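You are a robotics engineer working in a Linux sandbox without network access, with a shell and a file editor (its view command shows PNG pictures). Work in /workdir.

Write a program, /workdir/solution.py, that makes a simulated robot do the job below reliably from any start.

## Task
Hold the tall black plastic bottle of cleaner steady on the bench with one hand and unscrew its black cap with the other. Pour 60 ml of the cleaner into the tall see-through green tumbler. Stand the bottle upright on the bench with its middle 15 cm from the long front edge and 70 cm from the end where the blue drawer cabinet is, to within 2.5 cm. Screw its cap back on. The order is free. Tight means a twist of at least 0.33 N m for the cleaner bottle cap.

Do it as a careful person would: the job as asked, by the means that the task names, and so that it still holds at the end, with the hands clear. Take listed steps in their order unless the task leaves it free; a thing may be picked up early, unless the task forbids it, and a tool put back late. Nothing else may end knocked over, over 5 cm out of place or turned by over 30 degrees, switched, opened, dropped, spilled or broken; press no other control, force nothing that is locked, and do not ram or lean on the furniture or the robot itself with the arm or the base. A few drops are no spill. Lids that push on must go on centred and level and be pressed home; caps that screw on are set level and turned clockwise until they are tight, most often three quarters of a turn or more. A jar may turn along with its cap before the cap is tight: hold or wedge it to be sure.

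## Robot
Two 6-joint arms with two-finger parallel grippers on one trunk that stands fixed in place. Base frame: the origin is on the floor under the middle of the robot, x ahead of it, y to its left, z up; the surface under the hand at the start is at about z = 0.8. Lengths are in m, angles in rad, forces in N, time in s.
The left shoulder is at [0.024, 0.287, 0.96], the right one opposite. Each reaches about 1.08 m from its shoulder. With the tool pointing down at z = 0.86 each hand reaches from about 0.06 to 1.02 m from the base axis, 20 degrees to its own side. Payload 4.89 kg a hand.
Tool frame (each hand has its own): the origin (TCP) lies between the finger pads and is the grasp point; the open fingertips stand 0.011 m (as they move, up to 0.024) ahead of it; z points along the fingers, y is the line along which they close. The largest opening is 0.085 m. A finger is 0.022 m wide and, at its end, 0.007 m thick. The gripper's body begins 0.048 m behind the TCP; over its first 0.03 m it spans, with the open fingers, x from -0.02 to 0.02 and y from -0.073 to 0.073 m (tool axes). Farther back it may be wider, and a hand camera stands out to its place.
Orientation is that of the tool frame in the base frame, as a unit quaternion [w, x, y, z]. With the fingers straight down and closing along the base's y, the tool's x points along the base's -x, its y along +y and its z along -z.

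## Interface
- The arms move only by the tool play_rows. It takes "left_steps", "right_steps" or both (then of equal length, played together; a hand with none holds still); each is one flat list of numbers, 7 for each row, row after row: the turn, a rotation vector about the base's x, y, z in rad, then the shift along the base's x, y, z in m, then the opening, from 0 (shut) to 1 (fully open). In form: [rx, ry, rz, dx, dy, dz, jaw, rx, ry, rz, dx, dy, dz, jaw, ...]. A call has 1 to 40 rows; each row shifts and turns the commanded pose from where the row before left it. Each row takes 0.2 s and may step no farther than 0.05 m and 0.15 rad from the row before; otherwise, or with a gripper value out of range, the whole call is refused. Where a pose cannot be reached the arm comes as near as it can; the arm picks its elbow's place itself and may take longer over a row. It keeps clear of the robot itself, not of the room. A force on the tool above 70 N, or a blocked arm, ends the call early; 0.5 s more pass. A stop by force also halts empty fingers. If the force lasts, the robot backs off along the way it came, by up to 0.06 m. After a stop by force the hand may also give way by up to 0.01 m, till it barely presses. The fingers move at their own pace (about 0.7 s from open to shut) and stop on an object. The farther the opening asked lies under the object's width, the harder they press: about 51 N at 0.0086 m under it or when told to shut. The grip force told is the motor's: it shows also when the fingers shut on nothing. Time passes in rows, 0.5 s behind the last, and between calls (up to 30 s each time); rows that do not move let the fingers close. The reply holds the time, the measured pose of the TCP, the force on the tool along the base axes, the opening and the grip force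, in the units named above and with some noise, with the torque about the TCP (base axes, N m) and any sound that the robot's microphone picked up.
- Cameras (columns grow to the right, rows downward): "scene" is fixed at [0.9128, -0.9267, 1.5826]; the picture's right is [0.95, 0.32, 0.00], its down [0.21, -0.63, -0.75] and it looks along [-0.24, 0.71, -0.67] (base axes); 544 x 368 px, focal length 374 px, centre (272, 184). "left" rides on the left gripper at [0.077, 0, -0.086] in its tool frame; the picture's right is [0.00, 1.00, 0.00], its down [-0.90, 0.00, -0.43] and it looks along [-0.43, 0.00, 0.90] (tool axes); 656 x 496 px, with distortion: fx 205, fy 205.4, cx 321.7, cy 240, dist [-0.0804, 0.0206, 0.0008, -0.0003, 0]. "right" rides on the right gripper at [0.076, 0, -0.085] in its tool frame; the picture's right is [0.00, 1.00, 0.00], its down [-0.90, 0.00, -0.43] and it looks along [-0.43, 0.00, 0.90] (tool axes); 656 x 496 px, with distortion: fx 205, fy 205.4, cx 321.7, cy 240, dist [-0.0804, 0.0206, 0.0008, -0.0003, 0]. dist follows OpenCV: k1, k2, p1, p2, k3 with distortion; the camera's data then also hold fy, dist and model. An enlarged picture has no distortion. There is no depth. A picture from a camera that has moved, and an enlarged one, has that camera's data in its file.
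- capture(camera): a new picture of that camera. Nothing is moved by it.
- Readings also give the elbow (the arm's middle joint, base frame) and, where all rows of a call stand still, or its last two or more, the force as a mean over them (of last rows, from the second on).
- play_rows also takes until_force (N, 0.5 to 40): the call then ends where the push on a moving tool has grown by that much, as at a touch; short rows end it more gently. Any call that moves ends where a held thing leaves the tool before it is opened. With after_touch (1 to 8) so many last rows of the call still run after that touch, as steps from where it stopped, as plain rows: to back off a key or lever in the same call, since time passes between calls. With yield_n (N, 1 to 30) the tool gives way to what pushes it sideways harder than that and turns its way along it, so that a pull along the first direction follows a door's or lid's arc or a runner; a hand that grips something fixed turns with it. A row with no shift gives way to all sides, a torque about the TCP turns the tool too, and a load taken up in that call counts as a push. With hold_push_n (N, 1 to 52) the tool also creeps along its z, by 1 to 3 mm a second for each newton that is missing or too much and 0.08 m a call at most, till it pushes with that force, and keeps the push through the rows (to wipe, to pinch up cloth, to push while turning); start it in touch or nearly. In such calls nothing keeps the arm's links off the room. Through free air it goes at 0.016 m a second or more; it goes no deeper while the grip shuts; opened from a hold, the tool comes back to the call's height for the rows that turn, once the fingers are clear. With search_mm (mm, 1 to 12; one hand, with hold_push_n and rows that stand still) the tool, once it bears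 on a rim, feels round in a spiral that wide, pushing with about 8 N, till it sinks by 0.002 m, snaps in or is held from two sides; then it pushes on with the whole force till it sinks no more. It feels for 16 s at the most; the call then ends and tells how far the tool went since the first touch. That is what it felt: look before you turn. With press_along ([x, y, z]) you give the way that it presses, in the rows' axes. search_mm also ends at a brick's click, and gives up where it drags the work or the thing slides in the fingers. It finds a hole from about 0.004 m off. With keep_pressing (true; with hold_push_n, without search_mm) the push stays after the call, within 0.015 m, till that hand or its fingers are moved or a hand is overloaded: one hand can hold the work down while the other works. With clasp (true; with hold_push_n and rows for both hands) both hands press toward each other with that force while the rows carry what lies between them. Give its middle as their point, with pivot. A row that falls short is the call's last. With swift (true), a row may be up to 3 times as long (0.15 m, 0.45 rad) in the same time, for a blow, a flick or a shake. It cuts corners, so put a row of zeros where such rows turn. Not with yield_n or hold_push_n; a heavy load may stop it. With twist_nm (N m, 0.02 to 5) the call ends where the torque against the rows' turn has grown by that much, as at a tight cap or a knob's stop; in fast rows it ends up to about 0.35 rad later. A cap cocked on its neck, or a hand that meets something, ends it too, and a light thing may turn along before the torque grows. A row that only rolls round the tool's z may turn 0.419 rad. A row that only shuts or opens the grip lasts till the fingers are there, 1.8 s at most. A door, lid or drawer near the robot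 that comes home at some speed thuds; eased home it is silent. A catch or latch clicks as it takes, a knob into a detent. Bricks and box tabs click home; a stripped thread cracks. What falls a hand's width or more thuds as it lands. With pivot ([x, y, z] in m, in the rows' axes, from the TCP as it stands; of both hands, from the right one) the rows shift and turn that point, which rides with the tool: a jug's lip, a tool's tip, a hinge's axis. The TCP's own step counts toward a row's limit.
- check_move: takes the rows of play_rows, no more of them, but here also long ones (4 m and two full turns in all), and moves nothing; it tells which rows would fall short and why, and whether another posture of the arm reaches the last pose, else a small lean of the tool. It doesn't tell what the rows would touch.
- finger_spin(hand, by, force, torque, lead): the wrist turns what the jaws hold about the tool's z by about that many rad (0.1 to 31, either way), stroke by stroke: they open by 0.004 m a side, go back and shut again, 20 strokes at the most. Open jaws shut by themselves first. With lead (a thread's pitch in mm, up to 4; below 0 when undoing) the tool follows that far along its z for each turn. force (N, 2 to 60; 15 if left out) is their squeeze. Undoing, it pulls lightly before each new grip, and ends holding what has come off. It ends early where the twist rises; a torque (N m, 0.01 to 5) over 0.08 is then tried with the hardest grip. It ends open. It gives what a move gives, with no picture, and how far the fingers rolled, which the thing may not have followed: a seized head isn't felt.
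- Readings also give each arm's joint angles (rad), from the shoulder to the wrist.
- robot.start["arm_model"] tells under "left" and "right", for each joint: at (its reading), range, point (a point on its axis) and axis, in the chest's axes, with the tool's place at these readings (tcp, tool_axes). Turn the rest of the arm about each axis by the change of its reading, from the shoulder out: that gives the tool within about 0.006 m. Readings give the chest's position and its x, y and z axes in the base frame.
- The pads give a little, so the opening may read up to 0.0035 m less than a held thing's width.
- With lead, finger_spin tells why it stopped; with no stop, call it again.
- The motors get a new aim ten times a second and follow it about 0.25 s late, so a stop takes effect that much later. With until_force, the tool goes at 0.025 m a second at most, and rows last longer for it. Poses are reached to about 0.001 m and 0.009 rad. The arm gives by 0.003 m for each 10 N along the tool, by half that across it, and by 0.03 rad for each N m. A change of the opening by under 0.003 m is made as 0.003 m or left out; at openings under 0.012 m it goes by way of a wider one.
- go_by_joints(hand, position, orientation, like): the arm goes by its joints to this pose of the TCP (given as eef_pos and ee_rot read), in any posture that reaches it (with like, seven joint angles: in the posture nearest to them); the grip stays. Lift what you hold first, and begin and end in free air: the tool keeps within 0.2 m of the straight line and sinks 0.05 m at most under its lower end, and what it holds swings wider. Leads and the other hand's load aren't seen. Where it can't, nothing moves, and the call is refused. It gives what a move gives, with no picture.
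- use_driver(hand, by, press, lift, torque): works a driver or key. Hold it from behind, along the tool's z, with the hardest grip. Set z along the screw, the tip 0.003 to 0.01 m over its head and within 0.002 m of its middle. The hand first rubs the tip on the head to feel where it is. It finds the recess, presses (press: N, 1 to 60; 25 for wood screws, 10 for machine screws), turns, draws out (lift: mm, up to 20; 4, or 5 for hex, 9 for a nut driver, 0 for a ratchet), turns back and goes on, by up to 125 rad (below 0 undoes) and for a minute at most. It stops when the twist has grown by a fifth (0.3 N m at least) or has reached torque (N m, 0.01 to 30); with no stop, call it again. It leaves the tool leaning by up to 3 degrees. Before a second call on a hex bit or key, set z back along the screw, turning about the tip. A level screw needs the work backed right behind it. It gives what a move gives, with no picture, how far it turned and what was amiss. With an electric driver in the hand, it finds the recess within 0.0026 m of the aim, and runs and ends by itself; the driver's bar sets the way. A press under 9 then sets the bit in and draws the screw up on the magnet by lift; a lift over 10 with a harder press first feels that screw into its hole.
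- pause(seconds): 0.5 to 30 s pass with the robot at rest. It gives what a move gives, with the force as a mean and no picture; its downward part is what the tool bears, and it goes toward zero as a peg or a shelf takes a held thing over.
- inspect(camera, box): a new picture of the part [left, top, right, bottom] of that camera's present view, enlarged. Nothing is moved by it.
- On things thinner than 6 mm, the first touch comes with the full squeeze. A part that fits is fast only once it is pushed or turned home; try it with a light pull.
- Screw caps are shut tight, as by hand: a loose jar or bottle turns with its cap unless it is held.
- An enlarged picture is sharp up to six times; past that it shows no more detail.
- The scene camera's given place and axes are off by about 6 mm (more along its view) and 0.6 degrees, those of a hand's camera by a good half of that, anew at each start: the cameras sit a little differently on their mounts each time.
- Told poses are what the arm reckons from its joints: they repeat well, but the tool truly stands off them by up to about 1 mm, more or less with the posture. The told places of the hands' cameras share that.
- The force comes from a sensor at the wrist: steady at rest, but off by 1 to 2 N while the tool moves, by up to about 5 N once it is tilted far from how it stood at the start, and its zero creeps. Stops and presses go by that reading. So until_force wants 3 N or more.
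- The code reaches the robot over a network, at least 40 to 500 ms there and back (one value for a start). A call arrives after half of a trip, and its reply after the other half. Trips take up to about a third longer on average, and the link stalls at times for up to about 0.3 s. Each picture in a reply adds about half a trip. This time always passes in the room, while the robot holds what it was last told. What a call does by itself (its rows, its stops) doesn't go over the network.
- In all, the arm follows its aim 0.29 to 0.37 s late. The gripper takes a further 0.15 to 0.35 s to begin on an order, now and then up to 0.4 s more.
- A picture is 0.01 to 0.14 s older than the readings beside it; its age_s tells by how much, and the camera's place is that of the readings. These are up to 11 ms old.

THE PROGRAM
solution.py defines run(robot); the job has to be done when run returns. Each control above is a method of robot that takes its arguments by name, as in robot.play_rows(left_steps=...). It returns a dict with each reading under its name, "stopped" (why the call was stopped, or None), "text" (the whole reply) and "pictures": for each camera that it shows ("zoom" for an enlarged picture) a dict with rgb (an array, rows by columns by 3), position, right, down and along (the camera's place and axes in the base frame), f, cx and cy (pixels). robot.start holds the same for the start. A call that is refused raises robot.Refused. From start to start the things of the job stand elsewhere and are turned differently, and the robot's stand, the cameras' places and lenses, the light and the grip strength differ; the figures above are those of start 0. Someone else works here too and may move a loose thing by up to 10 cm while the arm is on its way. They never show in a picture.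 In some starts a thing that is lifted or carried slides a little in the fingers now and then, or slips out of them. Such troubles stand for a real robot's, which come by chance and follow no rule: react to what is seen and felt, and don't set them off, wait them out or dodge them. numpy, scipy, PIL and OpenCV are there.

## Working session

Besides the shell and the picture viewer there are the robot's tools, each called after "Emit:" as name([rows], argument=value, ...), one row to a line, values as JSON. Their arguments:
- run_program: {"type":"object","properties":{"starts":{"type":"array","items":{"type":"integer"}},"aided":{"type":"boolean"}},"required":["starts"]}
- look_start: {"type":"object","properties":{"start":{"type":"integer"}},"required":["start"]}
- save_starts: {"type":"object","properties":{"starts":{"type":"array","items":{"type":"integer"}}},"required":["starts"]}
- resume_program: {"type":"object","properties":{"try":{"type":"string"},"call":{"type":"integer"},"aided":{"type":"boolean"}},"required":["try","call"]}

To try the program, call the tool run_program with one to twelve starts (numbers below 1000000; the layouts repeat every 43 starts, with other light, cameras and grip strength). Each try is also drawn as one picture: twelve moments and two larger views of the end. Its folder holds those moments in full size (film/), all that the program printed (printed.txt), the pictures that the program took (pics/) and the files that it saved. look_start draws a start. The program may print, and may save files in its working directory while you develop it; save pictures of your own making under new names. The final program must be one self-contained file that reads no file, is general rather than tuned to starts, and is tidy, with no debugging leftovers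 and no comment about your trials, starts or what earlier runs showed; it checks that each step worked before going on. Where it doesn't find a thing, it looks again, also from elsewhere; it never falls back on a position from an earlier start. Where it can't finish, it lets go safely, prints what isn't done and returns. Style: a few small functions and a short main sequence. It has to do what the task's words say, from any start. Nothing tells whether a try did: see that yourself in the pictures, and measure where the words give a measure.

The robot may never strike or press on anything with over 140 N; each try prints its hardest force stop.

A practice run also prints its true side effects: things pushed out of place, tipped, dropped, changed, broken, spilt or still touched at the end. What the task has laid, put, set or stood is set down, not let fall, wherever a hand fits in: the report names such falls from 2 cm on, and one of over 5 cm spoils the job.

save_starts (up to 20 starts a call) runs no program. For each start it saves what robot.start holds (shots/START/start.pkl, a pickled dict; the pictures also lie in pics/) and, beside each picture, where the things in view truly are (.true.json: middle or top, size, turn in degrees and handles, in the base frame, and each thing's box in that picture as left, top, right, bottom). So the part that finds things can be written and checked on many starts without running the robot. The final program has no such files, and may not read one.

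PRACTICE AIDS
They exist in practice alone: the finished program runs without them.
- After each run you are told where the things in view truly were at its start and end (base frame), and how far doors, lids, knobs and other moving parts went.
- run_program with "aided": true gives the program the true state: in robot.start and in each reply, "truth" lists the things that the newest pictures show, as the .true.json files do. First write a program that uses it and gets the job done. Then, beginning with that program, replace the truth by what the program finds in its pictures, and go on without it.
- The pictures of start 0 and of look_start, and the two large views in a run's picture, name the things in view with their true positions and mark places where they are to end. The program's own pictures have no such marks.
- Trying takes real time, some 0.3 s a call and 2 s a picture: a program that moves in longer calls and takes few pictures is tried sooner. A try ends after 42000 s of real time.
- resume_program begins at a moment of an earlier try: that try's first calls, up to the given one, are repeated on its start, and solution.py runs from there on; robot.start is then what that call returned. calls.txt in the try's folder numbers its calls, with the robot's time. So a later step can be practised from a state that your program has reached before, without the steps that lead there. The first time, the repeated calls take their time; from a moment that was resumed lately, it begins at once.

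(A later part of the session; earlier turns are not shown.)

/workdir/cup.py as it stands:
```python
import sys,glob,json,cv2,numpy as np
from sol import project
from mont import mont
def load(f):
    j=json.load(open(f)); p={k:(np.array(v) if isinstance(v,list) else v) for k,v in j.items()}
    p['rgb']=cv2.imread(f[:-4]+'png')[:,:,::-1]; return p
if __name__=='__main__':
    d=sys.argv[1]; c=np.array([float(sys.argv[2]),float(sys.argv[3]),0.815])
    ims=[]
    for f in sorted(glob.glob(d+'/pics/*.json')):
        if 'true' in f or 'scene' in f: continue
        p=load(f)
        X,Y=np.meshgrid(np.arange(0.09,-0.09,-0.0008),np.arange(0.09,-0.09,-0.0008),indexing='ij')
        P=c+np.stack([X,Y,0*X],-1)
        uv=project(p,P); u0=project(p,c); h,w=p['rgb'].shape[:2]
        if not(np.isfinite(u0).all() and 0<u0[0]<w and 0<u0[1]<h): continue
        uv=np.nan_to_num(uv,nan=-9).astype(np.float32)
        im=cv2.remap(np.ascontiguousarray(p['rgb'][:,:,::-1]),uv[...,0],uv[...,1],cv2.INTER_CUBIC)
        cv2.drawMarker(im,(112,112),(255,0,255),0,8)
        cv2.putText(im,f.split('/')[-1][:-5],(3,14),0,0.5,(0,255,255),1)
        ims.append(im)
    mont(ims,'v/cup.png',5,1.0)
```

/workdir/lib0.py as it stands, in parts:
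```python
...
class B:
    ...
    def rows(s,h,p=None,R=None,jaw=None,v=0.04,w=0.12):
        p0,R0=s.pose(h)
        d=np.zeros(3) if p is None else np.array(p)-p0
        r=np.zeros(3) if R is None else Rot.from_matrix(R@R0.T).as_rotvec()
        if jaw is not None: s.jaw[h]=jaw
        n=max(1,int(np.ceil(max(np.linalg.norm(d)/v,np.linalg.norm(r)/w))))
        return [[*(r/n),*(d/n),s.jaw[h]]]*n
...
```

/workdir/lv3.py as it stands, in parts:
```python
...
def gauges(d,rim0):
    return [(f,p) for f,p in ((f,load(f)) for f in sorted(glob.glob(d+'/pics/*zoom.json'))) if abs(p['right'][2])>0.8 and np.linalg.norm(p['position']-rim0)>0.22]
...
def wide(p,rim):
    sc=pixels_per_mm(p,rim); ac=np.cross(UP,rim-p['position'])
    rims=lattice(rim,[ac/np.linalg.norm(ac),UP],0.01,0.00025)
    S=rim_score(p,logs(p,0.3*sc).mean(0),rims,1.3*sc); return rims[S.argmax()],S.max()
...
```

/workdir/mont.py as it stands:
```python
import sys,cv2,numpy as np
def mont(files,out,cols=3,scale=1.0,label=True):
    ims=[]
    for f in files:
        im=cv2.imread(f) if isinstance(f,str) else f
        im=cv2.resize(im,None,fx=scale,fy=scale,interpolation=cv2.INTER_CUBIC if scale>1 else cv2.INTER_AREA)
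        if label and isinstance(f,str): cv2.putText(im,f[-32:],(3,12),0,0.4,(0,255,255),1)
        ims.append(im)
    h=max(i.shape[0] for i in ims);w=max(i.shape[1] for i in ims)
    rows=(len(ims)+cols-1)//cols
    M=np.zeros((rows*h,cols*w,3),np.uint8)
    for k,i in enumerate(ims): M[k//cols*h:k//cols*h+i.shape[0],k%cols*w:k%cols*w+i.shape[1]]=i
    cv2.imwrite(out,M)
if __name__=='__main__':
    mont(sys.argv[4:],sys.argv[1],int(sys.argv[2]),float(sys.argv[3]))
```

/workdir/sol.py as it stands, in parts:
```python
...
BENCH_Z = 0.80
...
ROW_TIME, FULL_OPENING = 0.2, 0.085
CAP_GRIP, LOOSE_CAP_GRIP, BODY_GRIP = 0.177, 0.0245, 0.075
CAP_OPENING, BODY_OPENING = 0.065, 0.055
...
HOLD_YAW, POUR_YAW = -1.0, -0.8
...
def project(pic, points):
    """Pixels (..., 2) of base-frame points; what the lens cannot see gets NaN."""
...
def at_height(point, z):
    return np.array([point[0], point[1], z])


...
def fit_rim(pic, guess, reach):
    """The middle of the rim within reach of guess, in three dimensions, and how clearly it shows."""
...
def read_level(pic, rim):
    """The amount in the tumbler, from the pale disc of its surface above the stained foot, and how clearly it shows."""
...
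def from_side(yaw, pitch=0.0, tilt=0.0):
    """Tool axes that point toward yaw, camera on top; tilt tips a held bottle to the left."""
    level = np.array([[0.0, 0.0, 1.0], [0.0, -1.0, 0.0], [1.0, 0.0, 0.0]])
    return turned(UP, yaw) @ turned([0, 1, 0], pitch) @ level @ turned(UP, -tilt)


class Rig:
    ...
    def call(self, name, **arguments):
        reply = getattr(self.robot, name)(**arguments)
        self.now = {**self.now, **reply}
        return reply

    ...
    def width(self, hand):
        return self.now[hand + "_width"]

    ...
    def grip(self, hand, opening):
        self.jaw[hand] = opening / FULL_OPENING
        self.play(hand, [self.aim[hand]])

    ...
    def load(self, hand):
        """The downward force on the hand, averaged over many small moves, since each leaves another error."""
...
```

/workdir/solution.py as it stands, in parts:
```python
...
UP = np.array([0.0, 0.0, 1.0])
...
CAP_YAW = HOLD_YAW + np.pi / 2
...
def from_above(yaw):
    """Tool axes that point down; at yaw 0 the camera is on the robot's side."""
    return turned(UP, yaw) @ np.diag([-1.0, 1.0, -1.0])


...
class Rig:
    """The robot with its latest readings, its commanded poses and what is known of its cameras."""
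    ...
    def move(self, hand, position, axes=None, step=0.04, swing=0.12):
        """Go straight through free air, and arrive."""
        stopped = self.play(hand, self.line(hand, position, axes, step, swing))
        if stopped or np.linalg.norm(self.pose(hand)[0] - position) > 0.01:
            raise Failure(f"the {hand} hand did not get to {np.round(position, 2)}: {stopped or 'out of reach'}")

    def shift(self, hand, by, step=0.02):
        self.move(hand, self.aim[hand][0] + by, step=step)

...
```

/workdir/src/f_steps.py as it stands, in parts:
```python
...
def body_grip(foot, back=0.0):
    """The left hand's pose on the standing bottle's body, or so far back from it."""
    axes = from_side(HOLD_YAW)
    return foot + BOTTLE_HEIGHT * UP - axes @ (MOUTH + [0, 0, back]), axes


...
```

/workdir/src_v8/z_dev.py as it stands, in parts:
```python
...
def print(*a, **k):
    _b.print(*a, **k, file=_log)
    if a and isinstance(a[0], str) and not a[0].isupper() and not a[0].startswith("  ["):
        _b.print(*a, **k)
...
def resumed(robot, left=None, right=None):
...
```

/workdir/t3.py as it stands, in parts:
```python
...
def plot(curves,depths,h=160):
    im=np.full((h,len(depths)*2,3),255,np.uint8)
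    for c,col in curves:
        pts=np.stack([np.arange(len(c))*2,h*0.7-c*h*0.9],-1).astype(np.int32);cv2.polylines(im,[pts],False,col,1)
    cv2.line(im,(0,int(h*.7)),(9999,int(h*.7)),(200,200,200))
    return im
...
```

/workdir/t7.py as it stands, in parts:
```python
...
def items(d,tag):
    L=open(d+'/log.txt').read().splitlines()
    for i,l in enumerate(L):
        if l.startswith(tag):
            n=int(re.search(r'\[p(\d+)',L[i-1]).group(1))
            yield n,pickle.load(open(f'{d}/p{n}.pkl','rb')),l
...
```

View /workdir/v/a.png

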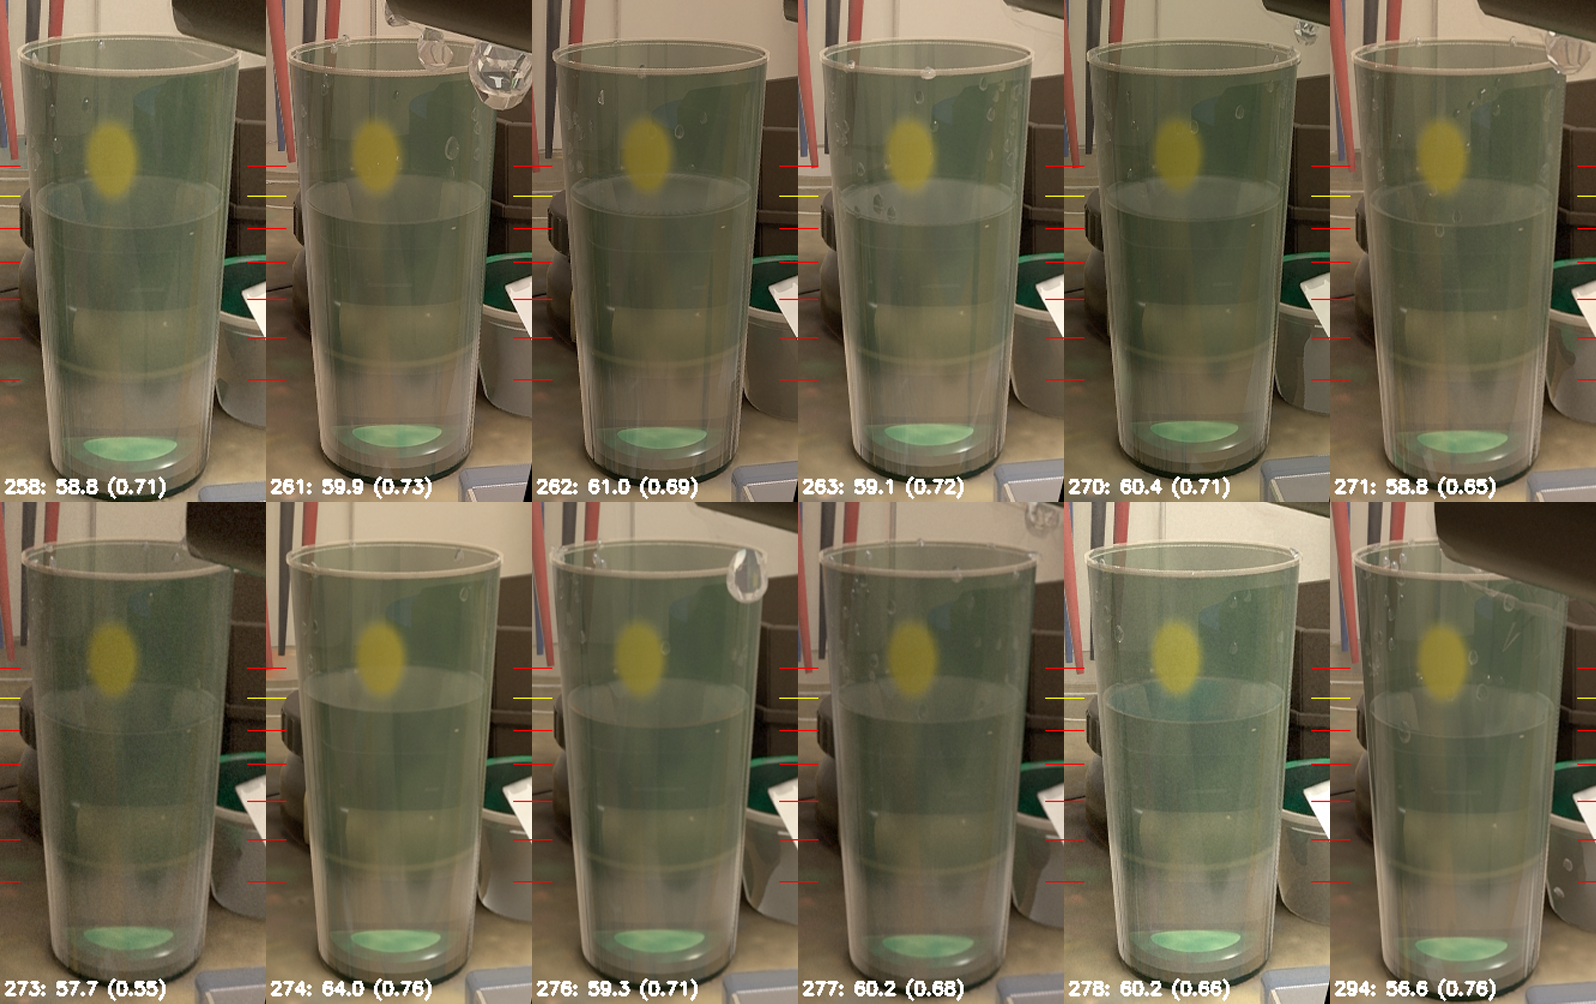

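```bash
cd /workdir; ls -ld --time-style=full-iso runs/06[0-2]_* | awk '{print $6,$7,$9}' | cut -c1-19,30-; ls -l --time-style=full-iso runs/062_start274/pics | awk '{print $7,$9}' | grep png | cut -c1-8,19- | sed -n '1p;4p;$p'; cat > first.py <<'E'
import io,contextlib,numpy as np,glob,re
from lv3 import *
from multiprocessing import Pool
def one(d):
    zs=[load(f) for f in sorted(glob.glob(d+'/pics/*zoom.json'))[:3]]
    best=None
    p=zs[1]; 
    for x in (.847,.897,.947,.997):
        for y in (.018,.068,.118,.168,.218,.268):
            r=np.array([x,y,.8915]); uv=project(p,r); h,w=p['rgb'].shape[:2]
            e=np.linalg.norm(uv-[w/2,h/2]) if np.isfinite(uv).all() else 1e9
            if e<h/2:
                s=fit_rim(p,r,0.008)[1]
                if best is None or s>best[0]: best=(s,r)
    if best is None: return d,None
    rim0=best[1]; rows=[]
    for f,p in gauges(d,rim0):
        rim,S=wide(p,rim0)
        with contextlib.redirect_stdout(io.StringIO()): ml,sc=read_level(p,rim)
        rows.append((round(float(ml)),round(float(sc),2)))
    return d,rows
if __name__=='__main__':
    with Pool(4) as P:
        for d,r in P.map(one,sorted(d for k in ('060','061','062') for d in glob.glob(f'runs/{k}_*'))): print(d[5:],r)
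E
timeout 500 python3 first.py
```

```text
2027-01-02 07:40:32 runs/060_start216
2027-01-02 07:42:42 runs/060_start217
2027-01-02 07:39:16 runs/060_start221
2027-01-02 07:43:58 runs/060_start222
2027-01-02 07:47:12 runs/060_start223
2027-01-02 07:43:02 runs/060_start224
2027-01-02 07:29:58 runs/060_start225
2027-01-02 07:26:24 runs/060_start226
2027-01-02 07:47:51 runs/060_start229
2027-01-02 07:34:24 runs/060_start232
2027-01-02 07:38:50 runs/060_start245
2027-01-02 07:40:05 runs/060_start251
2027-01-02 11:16:51 runs/061_start221
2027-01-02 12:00:29 runs/062_start258
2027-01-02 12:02:37 runs/062_start261
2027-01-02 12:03:42 runs/062_start262
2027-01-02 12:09:17 runs/062_start263
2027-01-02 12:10:05 runs/062_start270
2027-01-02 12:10:41 runs/062_start271
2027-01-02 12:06:37 runs/062_start273
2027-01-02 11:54:26 runs/062_start274
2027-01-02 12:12:23 runs/062_start276
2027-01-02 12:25:26 runs/062_start277
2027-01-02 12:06:19 runs/062_start278
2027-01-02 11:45:58 runs/062_start294
00:00:00 000_left.png
00:00:00 002_right.png
00:00:00 168_right.png
060_start216 [(33, 0.49), (59, 0.79)]
060_start217 [(29, 0.41), (61, 0.66)]
060_start221 [(34, 0.33), (35, 0.63), (59, 0.62)]
060_start222 [(40, 0.44), (59, 0.6)]
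060_start223 [(82, 0.26), (70, 0.31)]
060_start224 [(41, 0.8), (61, 0.73)]
060_start225 [(25, 0.46), (58, 0.78)]
060_start226 [(28, 0.46), (59, 0.76)]
060_start229 [(71, 0.1), (17, 0.14), (70, 0.15), (30, 0.33), (30, 0.47), (56, 0.65), (64, 0.6)]
060_start232 [(32, 0.37), (58, 0.67)]
060_start245 [(36, 0.55), (55, 0.62)]
060_start251 [(46, 0.66), (60, 0.67)]
061_start221 [(40, 0.66), (62, 0.61)]
062_start258 [(37, 0.62), (59, 0.71)]
062_start261 [(29, 0.39), (60, 0.73)]
062_start262 [(38, 0.75), (61, 0.69)]
062_start263 [(38, 0.8), (59, 0.72)]
062_start270 [(44, 0.8), (60, 0.71)]
062_start271 [(39, 0.68), (59, 0.65)]
062_start273 [(28, 0.3), (27, 0.41), (58, 0.55)]
062_start274 [(64, 0.76)]
062_start276 [(38, 0.72), (59, 0.71)]
062_start277 [(27, 0.48), (60, 0.68)]
062_start278 [(43, 0.74), (60, 0.66)]
062_start294 [(36, 0.52), (57, 0.76)]
```

```bash
cd /workdir; ls runs/*/log.txt 2>/dev/null | wc -l; for f in runs/0[2-5]*/log.txt; do l=$(grep -E '^LOAD' $f | head -2 | awk '{printf "%.2f/%.2f ",$3,$4}'); d=$(grep -E '^dip:' $f | head -1); [ -n "$l" ] && [ -n "$d" ] && echo "${f:5:14} $l $d"; done | cut -c1-110
```

```text
102
020_start0/log -0.29/0.30 2.79/0.33  dip: volume 262 expected 35.0 level 21.71156075843105
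020_start4/log 0.29/0.39 2.58/0.42  dip: volume 182 expected 35.0 level 35.92884925817793
020_start9/log 0.19/0.31 2.80/0.36  dip: volume 214 expected 35.0 level 49.79120228023418
021_start10/lo 0.05/0.27 2.37/0.28  dip: volume 185 expected 35.0 level 45.96199379668852
021_start11/lo 0.70/0.50 3.51/0.53  dip: volume 234 expected 35.0 level 41.97171332906617
021_start12/lo 0.14/0.28 2.98/0.29  dip: volume 237 expected 35.0 level 37.35797832258429
021_start13/lo -0.12/0.34 2.32/0.30  dip: volume 196 expected 35.0 level 44.704637064849585
021_start14/lo 0.03/0.29 2.27/0.25  dip: volume 176 expected 35.0 level 51.60769541393605
021_start15/lo -0.14/0.24 2.62/0.23  dip: volume 230 expected 35.0 level 24.967871166863855
021_start16/lo -0.20/0.34 2.21/0.38  dip: volume 193 expected 35.0 level 26.737124138699524
021_start17/lo -0.42/0.40 2.29/0.35  dip: volume 225 expected 35.0 level 52.3919806558599
021_start18/lo 0.39/0.35 3.33/0.49  dip: volume 266 expected 35.0 level 27.406473403633328
021_start19/lo -0.23/0.40 2.39/0.37  dip: volume 216 expected 35.0 level 46.21460390504197
021_start20/lo 0.06/0.29 2.42/0.30  dip: volume 188 expected 35.0 level 52.130165504958626
025_start12/lo 0.09/0.25 3.00/0.24  dip: volume 245 expected 30.0 level 29.888352729624895
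025_start13/lo -0.11/0.32 2.27/0.31  dip: volume 191 expected 30.0 level 41.97171332906617
025_start16/lo -0.13/0.40 2.26/0.45  dip: volume 191 expected 30.0 level 27.854494079754648
025_start21/lo 0.25/0.30 2.63/0.29  dip: volume 191 expected 30.0 level 29.66092901744362
025_start22/lo -0.14/0.29 2.32/0.33  dip: volume 199 expected 30.0 level 30.34428286312406
025_start23/lo -0.02/0.38 3.04/0.42  dip: volume 259 expected 30.0 level None
025_start24/lo 0.24/0.38 0.30/0.47  dip: volume 183 expected 30.0 level 32.18248146325081
025_start25/lo -0.29/0.19 2.15/0.18  dip: volume 197 expected 30.0 level 25.408051593716877
029_start26/lo -0.10/0.29 2.22/0.38  dip: volume 184 expected 30.0 level 35.219259871301944
029_start27/lo -0.12/0.27 2.67/0.22  dip: volume 233 expected 30.0 level 33.11029963319171
029_start28/lo 0.05/0.30 2.91/0.31  dip: volume 239 expected 30.0 level 28.079041625616714
029_start29/lo -0.17/0.30 2.34/0.43  dip: volume 204 expected 30.0 level 33.34316548944833
029_start30/lo 0.19/0.26 2.98/0.25  dip: volume 232 expected 30.0 level 45.45791319991907
029_start31/lo 0.67/0.32 3.57/0.32  dip: volume 243 expected 30.0 level 21.069785673442535
029_start33/lo 0.08/0.32 2.32/0.33  dip: volume 177 expected 30.0 level 31.720755527556815
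029_start34/lo -0.50/0.28 2.08/0.37  dip: volume 211 expected 30.0 level None
029_start35/lo 0.08/0.22 2.66/0.21  dip: volume 211 expected 30.0 level 31.030889125973136
029_start36/lo 0.25/0.34 2.67/0.43  dip: volume 195 expected 30.0 level 27.18299970140622
029_start37/lo -0.11/0.28 2.38/0.26  dip: volume 202 expected 30.0 level 31.260481974218617
036_start38/lo -0.26/0.32 2.85/0.24  dip: volume 265 expected 30.0 level None
036_start39/lo 0.01/0.34 0.25/0.36  dip: volume 200 expected 30.0 level None
036_start40/lo 0.01/0.32 2.92/0.33  dip: volume 244 expected 30.0 level 29.207162872298046
036_start41/lo 0.46/0.30 3.13/0.32  dip: volume 220 expected 30.0 level None
036_start42/lo -0.22/0.25 2.73/0.31  dip: volume 249 expected 30.0 level 26.9598833750896
036_start44/lo 0.07/0.21 2.90/0.30  dip: volume 237 expected 30.0 level 34.748037683430205
036_start45/lo -0.09/0.33 2.52/0.34  dip: volume 233 expected 30.0 level 26.514721706252065
036_start61/lo -0.03/0.36 2.98/0.33  dip: volume 255 expected 30.0 level 23.438391914966246
036_start67/lo -0.31/0.28 1.94/0.25  dip: volume 177 expected 30.0 level 29.66092901744362
036_start71/lo -0.12/0.46 3.22/0.48  dip: volume 289 expected 30.0 level None
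036_start74/lo 0.49/0.21 3.35/0.28  dip: volume 238 expected 30.0 level 33.34316548944833
036_start75/lo 0.29/0.44 2.90/0.48  dip: volume 214 expected 30.0 level 28.52921256286327
047_start100/l 0.64/0.46 3.32/0.50  dip: volume 216 expected 32.0 level 52.65418292499968
047_start101/l -0.25/0.28 2.82/0.33  dip: volume 256 expected 32.0 level 34.51297695255623
047_start114/l 0.35/0.35 2.81/0.41  dip: volume 194 expected 32.0 level 37.11886691541499
047_start177/l 0.23/0.25 3.19/0.26  dip: volume 245 expected 32.0 level 39.284212133900475
047_start182/l -0.27/0.30 2.55/0.36  dip: volume 231 expected 32.0 level 27.630304767754826
047_start183/l -0.18/0.29 2.63/0.27  dip: volume 230 expected 32.0 level 38.55909046615601
049_start109/l -0.03/0.26 2.31/0.26  dip: volume 204 expected 33.0 level None
049_start111/l 0.22/0.41 2.92/0.43  dip: volume 223 expected 33.0 level 35.219259871301944
049_start134/l -0.31/0.36 2.31/0.34  dip: volume 215 expected 33.0 level 28.079041625616714
049_start138/l -0.05/0.24 2.27/0.29  dip: volume 185 expected 33.0 level 28.52921256286327
054_start127/l -0.24/0.32 2.85/0.37  dip: volume 240 expected 33.0 level 31.030889125973136
054_start32/lo -0.07/0.45 2.90/0.48  dip: volume 250 expected 33.0 level None
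054_start9/log 0.11/0.41 2.76/0.33  dip: volume 219 expected 33.0 level 43.95476777826753
```

```bash
cd /workdir; cat exp.sh; cat > x90.py <<'E'


def run(robot):
    rig = Rig(robot)
    rig.move("right", np.array([0.55, -0.1, 1.05]), from_above(CAP_YAW))
    rows = []
    for k in range(240):
        rig.shift("right", 0.004 * (-1) ** k * UP)
        rows.append([rig.now["time_s"], *rig.now["right_ft_force"], *rig.now["left_ft_force"], *rig.now["right_torque"]])
    np.save("series.npy", np.array(rows))
    _b.print("ok")
E
sh exp.sh x90.py; tail -12 solution.py
```

```text
cd /workdir; cat src/[a-f]_*.py > sol.py; cat sol.py src/z_dev.py $1 > solution.py; python3 -c "import solution"; rm -f log.txt
    return rig


def run(robot):
    rig = Rig(robot)
    rig.move("right", np.array([0.55, -0.1, 1.05]), from_above(CAP_YAW))
    rows = []
    for k in range(240):
        rig.shift("right", 0.004 * (-1) ** k * UP)
        rows.append([rig.now["time_s"], *rig.now["right_ft_force"], *rig.now["left_ft_force"], *rig.now["right_torque"]])
    np.save("series.npy", np.array(rows))
    _b.print("ok")
```

Emit:
run_program(starts=[274,100,9,270,251,17], aided=true)

```text
start 274: the program ran to its end; ended at 257 s after 241 calls; force stops 0; side effects: none; picture: runs/063_start274/film.png
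truly, at the start (base frame, m): cleaner bottle middle [0.551, -0.019, 0.882], turned -149.0 degrees; rinse tumbler middle [0.947, 0.118, 0.846], turned -90.0 degrees; front bench strip top [0.53, -0.05, 0.8], turned -90.0 degrees; cleaner bottle cap middle [0.551, -0.019, 0.962], turned -149.0 degrees
truly, at the end (base frame, m): cleaner bottle middle [0.551, -0.019, 0.882], turned -149.0 degrees; rinse tumbler middle [0.947, 0.118, 0.846], turned -90.0 degrees; front bench strip top [0.53, -0.05, 0.8], turned -90.0 degrees; cleaner bottle cap middle [0.551, -0.019, 0.962], turned -149.0 degrees; airbrush handle middle [0.757, 0.024, 0.806], turned -6.0 degrees; big cleaning brush middle [0.789, -0.13, 0.804], turned -4.0 degrees; small cleaning brush middle [0.774, -0.117, 0.803], turned -51.0 degrees; small plastic cup middle [0.817, -0.052, 0.816], turned -90.0 degrees; airbrush body middle [0.806, 0.003, 0.808], turned 101.0 degrees; paper towel middle [0.825, -0.032, 0.803], its own corners [[0.7, 0.106, 0.8], [0.697, -0.148, 0.8], [0.949, -0.177, 0.8], [0.944, 0.09, 0.833]], 100% lying open; wooden clay tool middle [0.824, -0.199, 0.805], turned -94.0 degrees; air valve middle [0.786, 0.069, 0.806], turned 51.0 degrees; spring guide middle [0.806, 0.052, 0.805], turned 9.0 degrees; blue paintbrush middle [0.839, -0.136, 0.803], turned -58.0 degrees; steel pick middle [0.831, -0.217, 0.803], turned -85.0 degrees; sculpting spatula middle [0.839, -0.228, 0.802], turned -84.0 degrees
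truly, parts that move: pliers handle turns from 0 (shut) to 28 (open) degrees: -0 at the start, -0 to -0 on the way, -0 at the end
ok

start 100: the program ran to its end; ended at 226 s after 241 calls; force stops 0; side effects: none; picture: runs/063_start100/film.png
truly, at the start (base frame, m): cleaner bottle middle [0.542, 0.08, 0.882], turned 123.0 degrees; rinse tumbler middle [0.947, 0.219, 0.846], turned -90.0 degrees; front bench strip top [0.53, 0.05, 0.8], turned -90.0 degrees; cleaner bottle cap middle [0.542, 0.08, 0.962], turned 123.0 degrees
truly, at the end (base frame, m): cleaner bottle middle [0.542, 0.08, 0.882], turned 123.0 degrees; rinse tumbler middle [0.947, 0.219, 0.846], turned -90.0 degrees; front bench strip top [0.53, 0.05, 0.8], turned -90.0 degrees; cleaner bottle cap middle [0.542, 0.08, 0.962], turned 123.0 degrees; big cleaning brush middle [0.789, -0.03, 0.804], turned -4.0 degrees; small cleaning brush middle [0.774, -0.017, 0.803], turned -51.0 degrees; wooden clay tool middle [0.824, -0.099, 0.805], turned -94.0 degrees; steel pick middle [0.831, -0.117, 0.803], turned -85.0 degrees; sculpting spatula middle [0.839, -0.127, 0.802], turned -84.0 degrees; small plastic cup middle [0.817, 0.048, 0.816], turned -90.0 degrees; airbrush handle middle [0.757, 0.124, 0.806], turned -6.0 degrees; pliers handle middle [0.854, -0.148, 0.806], turned to -0.0 degrees (shut 0.0, open 28.0); pliers middle [0.847, -0.163, 0.805], turned -73.0 degrees; blue paintbrush middle [0.839, -0.036, 0.803], turned -58.0 degrees; airbrush body middle [0.806, 0.103, 0.808], turned 101.0 degrees; paper towel middle [0.825, 0.069, 0.803], its own corners [[0.7, 0.206, 0.8], [0.697, -0.048, 0.8], [0.949, -0.077, 0.8], [0.944, 0.19, 0.833]], 100%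 lying open
truly, parts that move: pliers handle turns from 0 (shut) to 28 (open) degrees: -0 at the start, -0 to -0 on the way, -0 at the end
ok

start 9: the program ran to its end; ended at 251 s after 241 calls; force stops 0; side effects: none; picture: runs/063_start9/film.png
truly, at the start (base frame, m): cleaner bottle middle [0.494, 0.089, 0.882], turned -121.0 degrees; rinse tumbler middle [0.897, 0.219, 0.846], turned -90.0 degrees; front bench strip top [0.48, 0.05, 0.8], turned -90.0 degrees; cleaner bottle cap middle [0.494, 0.089, 0.962], turned -121.0 degrees
truly, at the end (base frame, m): cleaner bottle middle [0.494, 0.089, 0.882], turned -121.0 degrees; rinse tumbler middle [0.897, 0.219, 0.846], turned -90.0 degrees; front bench strip top [0.48, 0.05, 0.8], turned -90.0 degrees; cleaner bottle cap middle [0.494, 0.089, 0.962], turned -121.0 degrees; big cleaning brush middle [0.739, -0.03, 0.804], turned -4.0 degrees; small cleaning brush middle [0.724, -0.017, 0.803], turned -51.0 degrees; wooden clay tool middle [0.774, -0.099, 0.805], turned -94.0 degrees; steel pick middle [0.781, -0.117, 0.803], turned -85.0 degrees; sculpting spatula middle [0.789, -0.127, 0.802], turned -84.0 degrees; small plastic cup middle [0.767, 0.048, 0.816], turned -90.0 degrees; pliers handle middle [0.804, -0.148, 0.806], turned to -0.0 degrees (shut 0.0, open 28.0); pliers middle [0.797, -0.163, 0.805], turned -73.0 degrees; blue paintbrush middle [0.789, -0.036, 0.803], turned -58.0 degrees; airbrush handle middle [0.707, 0.124, 0.806], turned -6.0 degrees; paper towel middle [0.775, 0.069, 0.803], its own corners [[0.65, 0.206, 0.8], [0.647, -0.048, 0.8], [0.899, -0.077, 0.8], [0.894, 0.19, 0.833]], 100% lying open; airbrush body middle [0.756, 0.103, 0.808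], turned 101.0 degrees
truly, parts that move: pliers handle turns from 0 (shut) to 28 (open) degrees: -0 at the start, -0 to -0 on the way, -0 at the end
ok

start 270: the program ran to its end; ended at 269 s after 241 calls; force stops 0; side effects: none; picture: runs/063_start270/film.png
truly, at the start (base frame, m): cleaner bottle middle [0.494, 0.044, 0.882], turned -79.0 degrees; rinse tumbler middle [0.897, 0.168, 0.846], turned -90.0 degrees; front bench strip top [0.48, 0.0, 0.8], turned -90.0 degrees; cleaner bottle cap middle [0.494, 0.044, 0.962], turned -79.0 degrees; airbrush handle middle [0.707, 0.074, 0.806], turned -6.0 degrees
truly, at the end (base frame, m): cleaner bottle middle [0.494, 0.044, 0.882], turned -79.0 degrees; rinse tumbler middle [0.897, 0.168, 0.846], turned -90.0 degrees; front bench strip top [0.48, 0.0, 0.8], turned -90.0 degrees; cleaner bottle cap middle [0.494, 0.044, 0.962], turned -79.0 degrees; big cleaning brush middle [0.739, -0.08, 0.804], turned -4.0 degrees; small cleaning brush middle [0.724, -0.067, 0.803], turned -51.0 degrees; small plastic cup middle [0.767, -0.002, 0.816], turned -90.0 degrees; wooden clay tool middle [0.774, -0.149, 0.805], turned -94.0 degrees; airbrush handle middle [0.707, 0.074, 0.806], turned -6.0 degrees; steel pick middle [0.781, -0.167, 0.803], turned -85.0 degrees; airbrush body middle [0.756, 0.053, 0.808], turned 101.0 degrees; sculpting spatula middle [0.789, -0.178, 0.802], turned -84.0 degrees; paper towel middle [0.775, 0.018, 0.803], its own corners [[0.65, 0.156, 0.8], [0.647, -0.098, 0.8], [0.899, -0.127, 0.8], [0.894, 0.14, 0.833]], 100% lying open; blue paintbrush middle [0.789, -0.086, 0.803], turned -58.0 degrees; pliers handle middle [0.804, -0.198, 0.806],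 turned to -0.0 degrees (shut 0.0, open 28.0); pliers middle [0.797, -0.214, 0.805], turned -73.0 degrees
truly, parts that move: pliers handle turns from 0 (shut) to 28 (open) degrees: -0 at the start, -0 to -0 on the way, -0 at the end
ok

start 251: the program ran to its end; ended at 220 s after 241 calls; force stops 0; side effects: none; picture: runs/063_start251/film.png
truly, at the start (base frame, m): cleaner bottle middle [0.587, 0.089, 0.882], turned -67.0 degrees; rinse tumbler middle [0.947, 0.218, 0.846], turned -90.0 degrees; front bench strip top [0.53, 0.05, 0.8], turned -90.0 degrees; cleaner bottle cap middle [0.587, 0.089, 0.962], turned -67.0 degrees
truly, at the end (base frame, m): cleaner bottle middle [0.587, 0.089, 0.882], turned -67.0 degrees; rinse tumbler middle [0.947, 0.218, 0.846], turned -90.0 degrees; front bench strip top [0.53, 0.05, 0.8], turned -90.0 degrees; cleaner bottle cap middle [0.587, 0.089, 0.962], turned -67.0 degrees; big cleaning brush middle [0.789, -0.03, 0.804], turned -4.0 degrees; small cleaning brush middle [0.774, -0.017, 0.803], turned -51.0 degrees; wooden clay tool middle [0.824, -0.099, 0.805], turned -94.0 degrees; steel pick middle [0.831, -0.117, 0.803], turned -85.0 degrees; sculpting spatula middle [0.839, -0.128, 0.802], turned -84.0 degrees; small plastic cup middle [0.817, 0.048, 0.816], turned -90.0 degrees; airbrush handle middle [0.757, 0.124, 0.806], turned -6.0 degrees; pliers handle middle [0.854, -0.148, 0.806], turned to -0.0 degrees (shut 0.0, open 28.0); pliers middle [0.847, -0.164, 0.805], turned -73.0 degrees; blue paintbrush middle [0.839, -0.036, 0.803], turned -58.0 degrees; airbrush body middle [0.806, 0.103, 0.808], turned 101.0 degrees; paper towel middle [0.825, 0.068, 0.803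], its own corners [[0.7, 0.206, 0.8], [0.697, -0.048, 0.8], [0.949, -0.077, 0.8], [0.944, 0.19, 0.833]], 100% lying open
truly, parts that move: pliers handle turns from 0 (shut) to 28 (open) degrees: -0 at the start, -0 to -0 on the way, -0 at the end
ok

start 17: the program ran to its end; ended at 228 s after 241 calls; force stops 0; side effects: none; picture: runs/063_start17/film.png
truly, at the start (base frame, m): cleaner bottle middle [0.502, 0.035, 0.882], turned -148.0 degrees; rinse tumbler middle [0.847, 0.168, 0.846], turned -90.0 degrees; front bench strip top [0.43, 0.0, 0.8], turned -90.0 degrees; cleaner bottle cap middle [0.502, 0.035, 0.962], turned -148.0 degrees; spout cap middle [0.818, -0.315, 0.931], turned -90.0 degrees; wooden clay tool middle [0.724, -0.149, 0.805], turned -94.0 degrees; small cleaning brush middle [0.674, -0.067, 0.803], turned -51.0 degrees; big cleaning brush middle [0.689, -0.08, 0.804], turned -4.0 degrees; steel pick middle [0.731, -0.167, 0.803], turned -85.0 degrees; sculpting spatula middle [0.739, -0.178, 0.802], turned -84.0 degrees; pliers handle middle [0.754, -0.198, 0.806], turned to -0.0 degrees (shut 0.0, open 28.0); pliers middle [0.747, -0.214, 0.805], turned -73.0 degrees; small plastic cup middle [0.717, -0.002, 0.816], turned -90.0 degrees; air valve middle [0.686, 0.119, 0.806], turned 51.0 degrees; airbrush handle middle [0.657, 0.074, 0.806], turned -6.0 degrees; needle case middle [0.734, 0.194, 0.808], turned 69.0 degrees
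truly, at the end (base frame, m): cleaner bottle middle [0.502, 0.035, 0.882], turned -148.0 degrees; rinse tumbler middle [0.847, 0.168, 0.846], turned -90.0 degrees; front bench strip top [0.43, 0.0, 0.8], turned -90.0 degrees; cleaner bottle cap middle [0.502, 0.035, 0.962], turned -148.0 degrees; big cleaning brush middle [0.689, -0.08, 0.804], turned -4.0 degrees; small cleaning brush middle [0.674, -0.067, 0.803], turned -51.0 degrees; wooden clay tool middle [0.724, -0.149, 0.805], turned -94.0 degrees; small plastic cup middle [0.717, -0.002, 0.816], turned -90.0 degrees; steel pick middle [0.731, -0.167, 0.803], turned -85.0 degrees; airbrush handle middle [0.657, 0.074, 0.806], turned -6.0 degrees; sculpting spatula middle [0.739, -0.178, 0.802], turned -84.0 degrees; blue paintbrush middle [0.739, -0.086, 0.803], turned -58.0 degrees; airbrush body middle [0.706, 0.053, 0.808], turned 101.0 degrees; paper towel middle [0.725, 0.018, 0.803], its own corners [[0.6, 0.156, 0.8], [0.597, -0.098, 0.8], [0.849, -0.127, 0.8], [0.844, 0.14, 0.833]], 100% lying open; pliers handle middle [0.754, -0.198, 0.806], turned to -0.0 degrees (shut 0.0, open 28.0); makeup sponge middle [0.788, -0.104, 0.806]
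truly, parts that move: pliers handle turns from 0 (shut) to 28 (open) degrees: -0 at the start, -0 to -0 on the way, -0 at the end
ok
```

```bash
cd /workdir; cp final_v8.py solution.py; cat > allan.py <<'E'
import numpy as np,glob
import matplotlib; matplotlib.use('Agg')
import matplotlib.pyplot as plt
fig,ax=plt.subplots(6,1,figsize=(13,11))
tot={}
for a,f in zip(ax,sorted(glob.glob('runs/063_*/series.npy'))):
    r=np.load(f); t,z,lz=r[:,0],r[:,3],r[:,6]
    a.plot(t,z,'.',ms=3); a.plot(t[11:-12],np.convolve(z,np.ones(24)/24,'valid')); a.plot(t,lz,'g-',lw=.6); a.set_title(f,fontsize=8)
    out=[]
    for n in (6,12,24,36,48,72):
        m=np.convolve(z,np.ones(n)/n,'valid'); g=n+11
        d=m[g:]-m[:-g]; out.append(np.sqrt(np.mean(d**2))*102); tot.setdefault(('AB',n),[]).append(np.mean(d**2))
        if len(m)>2*g:
            d=m[g:-g]-(m[2*g:]+m[:-2*g])/2; tot.setdefault(('ABA',n),[]).append(np.mean(d**2))
    zc=z-z.mean()
    print(f[5:18],'std',z.std().round(2),'lag1-3',[round(float(np.mean(zc[k:]*zc[:-k])/zc.var()),2) for k in (1,2,3,10)],'rms g of a difference',np.round(out,1))
for k,v in sorted(tot.items()): print(k,round(float(np.sqrt(np.mean(v))*102),1))
plt.tight_layout(); plt.savefig('v/a.png',dpi=80)
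E
python3 allan.py
```

```text
Traceback (most recent call last):
  File "/workdir/allan.py", line 2, in <module>
    import matplotlib; matplotlib.use('Agg')
    ^^^^^^^^^^^^^^^^^
ModuleNotFoundError: No module named 'matplotlib'
```

```bash
cd /workdir; sed -i '/matplotlib/d; /plt\./d; /a\.plot/d; s/for a,f in zip(ax,\(.*\)):/for f in \1:/' allan.py; sed -i "s/^    out=\[\]/    out=[]; print('   24-means',np.round(z.reshape(-1,24).mean(1),2),'left at rest',np.round(lz.reshape(-1,24).mean(1),2))/" allan.py; python3 allan.py; cmp solution.py final_v8.py && echo restored
```

```text
   24-means [-0.65 -0.6  -0.63 -0.35 -0.42 -0.35 -0.4  -0.35 -0.35 -0.34] left at rest [ 0.03 -0.04 -0.05 -0.03  0.11  0.15  0.35  0.52  0.52  0.6 ]
063_start100/ std 0.44 lag1-3 [0.0, 0.13, -0.16, 0.14] rms g of a difference [21.8 16.1 11.6 11.1 12.4 12.6]
   24-means [0.47 0.37 0.44 0.58 0.53 0.42 0.2  0.28 0.14 0.2 ] left at rest [-0.05 -0.03  0.   -0.07  0.01 -0.08 -0.06 -0.02 -0.08 -0.08]
063_start17/s std 0.38 lag1-3 [0.07, 0.19, -0.01, 0.27] rms g of a difference [23.8 18.1 15.6 15.5 17.7 22.3]
   24-means [-0.08  0.12 -0.09  0.01  0.05 -0.09  0.04 -0.13 -0.01  0.06] left at rest [-0.14 -0.18 -0.35 -0.34 -0.19 -0.14 -0.22 -0.4  -0.42 -0.45]
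063_start251/ std 0.36 lag1-3 [-0.15, 0.14, -0.19, 0.14] rms g of a difference [21.3 16.5 11.8  5.7  3.6  4. ]
   24-means [0.38 0.39 0.49 0.55 0.46 0.54 0.47 0.46 0.4  0.26] left at rest [ 0.19  0.17  0.14  0.08  0.12  0.06  0.03  0.03 -0.08 -0.1 ]
063_start270/ std 0.31 lag1-3 [-0.17, 0.3, -0.3, 0.25] rms g of a difference [15.6 12.5  9.9  8.8  7.6  6.6]
   24-means [0.36 0.45 0.58 0.84 0.68 0.52 0.4  0.51 0.63 0.71] left at rest [-0.16 -0.14 -0.16 -0.23 -0.16 -0.2  -0.12 -0.03 -0.12  0.07]
063_start274/ std 0.43 lag1-3 [-0.01, 0.21, -0.03, 0.23] rms g of a difference [24.  19.2 20.7 23.  21.3 14.2]
   24-means [-0.05 -0.05 -0.22 -0.09  0.02  0.13  0.08 -0.02 -0.1   0.06] left at rest [0.3  0.25 0.27 0.28 0.24 0.34 0.39 0.39 0.35 0.43]
063_start9/se std 0.37 lag1-3 [-0.11, 0.32, -0.28, 0.38] rms g of a difference [21.1 15.5 13.9 15.1 15.9 15.1]
('AB', 6) 21.5
('AB', 12) 16.4
('AB', 24) 14.4
('AB', 36) 14.3
('AB', 48) 14.4
('AB', 72) 13.8
('ABA', 6) 18.3
('ABA', 12) 13.6
('ABA', 24) 11.0
('ABA', 36) 11.6
('ABA', 48) 12.8
('ABA', 72) 8.6
restored
```

```bash
cd /workdir; ls x*.py | tr '\n' ' '; echo; grep -l "ft_force" x*.py | tr '\n' ' '; echo; python3 - <<'E'
import numpy as np,glob
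for f in sorted(glob.glob('runs/063_*/series.npy')):
    r=np.load(f); lz=r[:,6]; z=r[:,3]
    print(f[5:17],'left at rest: rms step',[round(float(np.sqrt(np.mean((lz[k:]-lz[:-k])**2))),3) for k in (1,2,4,8,30)], z[:10])
E
sed -n 44,85p runs/062_start274/calls.txt
```

```text
x1.py x10.py x11.py x12.py x13.py x14.py x15.py x16.py x17.py x18.py x2.py x3.py x4.py x5.py x6.py x7.py x8.py x9.py x90.py 
x3.py x4.py x6.py x90.py 
063_start100 left at rest: rms step [0.21, 0.205, 0.221, 0.22, 0.249] [-0.6 -0.8 -1.  -0.9 -1.7 -0.6 -0.2 -0.3 -0.7 -0.1]
063_start17/ left at rest: rms step [0.229, 0.237, 0.227, 0.243, 0.246] [ 0.2  0.8  0.4 -0.1  0.3  0.7 -0.1  0.9  0.3  1. ]
063_start251 left at rest: rms step [0.19, 0.188, 0.189, 0.196, 0.235] [ 0.1  0.3 -0.3  0.3 -0.5 -0.2  0.2 -0.1 -0.2  0.2]
063_start270 left at rest: rms step [0.179, 0.175, 0.186, 0.171, 0.194] [0.2 0.7 0.  0.6 0.5 0.5 0.  0.7 0.6 0.7]
063_start274 left at rest: rms step [0.144, 0.152, 0.148, 0.159, 0.177] [-0.3  0.4 -0.3  0.5  0.1  0.4 -0.2  0.7  0.2  0.9]
063_start9/s left at rest: rms step [0.238, 0.229, 0.226, 0.224, 0.248] [-0.6  0.  -0.4  0.3 -0.1 -0.2  0.  -0.1 -0.7  0.2]
44 57.0 s play_rows
45 58.1 s play_rows
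46 62.1 s play_rows
47 62.4 s capture
48 65.5 s play_rows
49 65.7 s capture
50 68.2 s play_rows
51 69.7 s play_rows
52 70.7 s play_rows
53 71.8 s play_rows
54 72.8 s play_rows
55 73.9 s play_rows
56 75.0 s play_rows
57 76.0 s play_rows
58 77.1 s play_rows
59 78.1 s play_rows
60 79.2 s play_rows
61 80.3 s play_rows
62 81.3 s play_rows
63 82.4 s play_rows
64 83.5 s play_rows
65 84.5 s play_rows
66 85.6 s play_rows
67 86.6 s play_rows
68 87.7 s play_rows
69 88.7 s play_rows
70 89.8 s play_rows
71 90.9 s play_rows
72 91.9 s play_rows
73 93.0 s play_rows
74 94.0 s play_rows
75 95.1 s play_rows
76 97.8 s play_rows
77 100.2 s play_rows
78 103.2 s play_rows
79 105.1 s play_rows
80 106.5 s play_rows
81 106.7 s capture
82 110.8 s play_rows
83 112.5 s play_rows
84 114.1 s play_rows
85 115.2 s play_rows
```

```bash
cd /workdir; for f in $(grep -l "ft_force" x*.py); do echo "=== $f"; cat $f | head -50; done | cut -c1-170 | head -230
```

```text
=== x3.py
def run(robot):
    global HOLD_DEPTH
    rig = resumed(robot, left=1.0, right=0.0)
    def tell(tag):
        r = rig.call("capture", camera="left")
        b = [t for t in r.get("truth", []) if t["name"] == "cleaner bottle"]
        here, axes = rig.pose("left")
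        print(tag, here, rig.width("left"), rig.now["left_finger_force"], rig.now["left_ft_force"], b and (b[0]["centre"], (b[0]["centre"]-here)@axes, b[0]["tilt"]))
    goal = np.append(rig.pose("right")[0][:2], BENCH_Z)
    axes = from_side(HOLD_YAW)
    grip = goal + BODY_GRIP * UP + 0.011 * axes[:, 2]
    rig.move("left", grip + 0.12 * UP - 0.12 * axes[:, 2] + [0.05, 0.05, 0], axes)
    rig.move("left", grip - 0.09 * axes[:, 2], axes, step=0.03)
    print("feel", rig.feel("left", grip, 6))
    tell("open")
    rig.grip("right", 0.048)
    rig.grip("left", 0.055)
    tell("shut")
    seat = unscrew(rig, goal)
    tell("unscrewed")
    print("lift", rig.play("left", rig.line("left", np.append(rig.pose("left")[0][:2], 1.0), step=0.008)))
    tell("lifted")
    rig.call("pause", seconds=2)
    tell("later")
=== x4.py

def state(rig,tag):
    r=rig.call("capture",camera="right"); here,ax=rig.pose("right")
    t={t['name']:t for t in r['truth']}
    f=rig.call("pause",seconds=0.5)
    print("s",tag,rig.width("right"),here[2],((np.array(t['cleaner bottle cap']['centre'])-here)@ax*1000).round(1),((np.array(t['cleaner bottle']['centre'])-here)@ax*1000
def run(robot):
    rig=resumed(robot,right=0.0)
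    rig.shift("right",-0.001*UP)
    rig.grip("right",0.038); state(rig,"open")
    here,ax=rig.aim["right"]
    for a in (0.15,0.3,0):
        rig.move("right",here,ax@turned(UP,a)); state(rig,f"rolled{a}")
    rig.grip("right",0.055); state(rig,"open")
    rig.grip("right",0.029); state(rig,"gentle")
    rig.grip("right",0.055); state(rig,"open")
    rig.grip("right",0.0); state(rig,"hard")
    rig.grip("right",0.055); state(rig,"open")
=== x6.py

def state(rig,tag):
    r=rig.call("capture",camera="right"); here,ax=rig.pose("right")
    t={t['name']:t for t in r['truth']}
    f=rig.call("pause",seconds=0.5)
    g=lambda n:((np.array(t[n]['centre'])-here)@ax*1000).round(1) if n in t else None
    print("s",tag,rig.width("right"),here[2],g('cleaner bottle cap'),g('cleaner bottle'),t['cleaner bottle']['yaw'],t['cleaner bottle']['tilt'],f["right_ft_force"],f["rig
def run(robot):
    rig=resumed(robot,right=0.0)
    state(rig,"set")
    here,ax=rig.aim["right"]
    rig.grip("right",0.038); state(rig,"open38")
    rig.move("right",here,ax@turned(UP,0.2),swing=0.05); state(rig,"rolled")
    rig.grip("right",0.065); state(rig,"open65")
    for k in range(1,5):
        rig.move("right",here+0.012*k*UP,ax@turned(UP,0.2-0.033*k),step=0.013); state(rig,f"up{k}")
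=== x90.py


def run(robot):
    rig = Rig(robot)
    rig.move("right", np.array([0.55, -0.1, 1.05]), from_above(CAP_YAW))
    rows = []
    for k in range(240):
        rig.shift("right", 0.004 * (-1) ** k * UP)
        rows.append([rig.now["time_s"], *rig.now["right_ft_force"], *rig.now["left_ft_force"], *rig.now["right_torque"]])
    np.save("series.npy", np.array(rows))
    _b.print("ok")
```

```bash
cd /workdir; cat > x91.py <<'E'


def run(robot):
    rig = resumed(robot, left=1.0, right=0.0)
    def rest(tag, s=3):
        rig.call("pause", seconds=s)
        f = np.array([rig.now["right_ft_force"][2], rig.now["left_ft_force"][2]])
        _b.print(tag, round(rig.now["time_s"], 1), f, round(rig.width("right"), 4), round(rig.width("left"), 4))
        return f
    here = rig.aim["right"][0]
    foot = at_height(here, BENCH_Z)
    rest("gripped"); rest("gripped")
    for k in range(4):
        rig.shift("right", 0.005 * UP)
        b = rest("up")
        rig.grip("right", 0.04)
        a = rest("open")
        _b.print("  release grams", (a - b) * 102)
        rig.shift("right", -0.005 * UP)
        rig.grip("right", 0)
    goal = np.array([0.54, -0.15, BENCH_Z])
    rig.shift("right", 0.016 * UP, step=0.006)
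    rig.move("right", goal + (CAP_GRIP + 0.016) * UP, step=0.015)
    rig.move("left", body_grip(goal, 0.13)[0] + [0.05, 0.05, 0.12], from_side(HOLD_YAW))
    up = goal + 0.016 * UP
    rig.move("left", *body_grip(up, 0.12), step=0.03)
    rig.move("left", *body_grip(up, 0.07), step=0.02)
    rig.move("left", *body_grip(up), step=0.005)
    b = rest("right holds")
    for k in range(3):
        rig.grip("left", BODY_OPENING); rig.grip("right", 0.048)
        a = rest("left holds")
        _b.print("  to left grams", (a - b) * 102)
        rig.grip("right", 0); rig.grip("left", FULL_OPENING)
        b = rest("right holds")
        _b.print("  to right grams", (a - b) * 102)
    _b.print(rig.now["text"])
E
sh exp.sh x91.py
```

```text
(no output)
```

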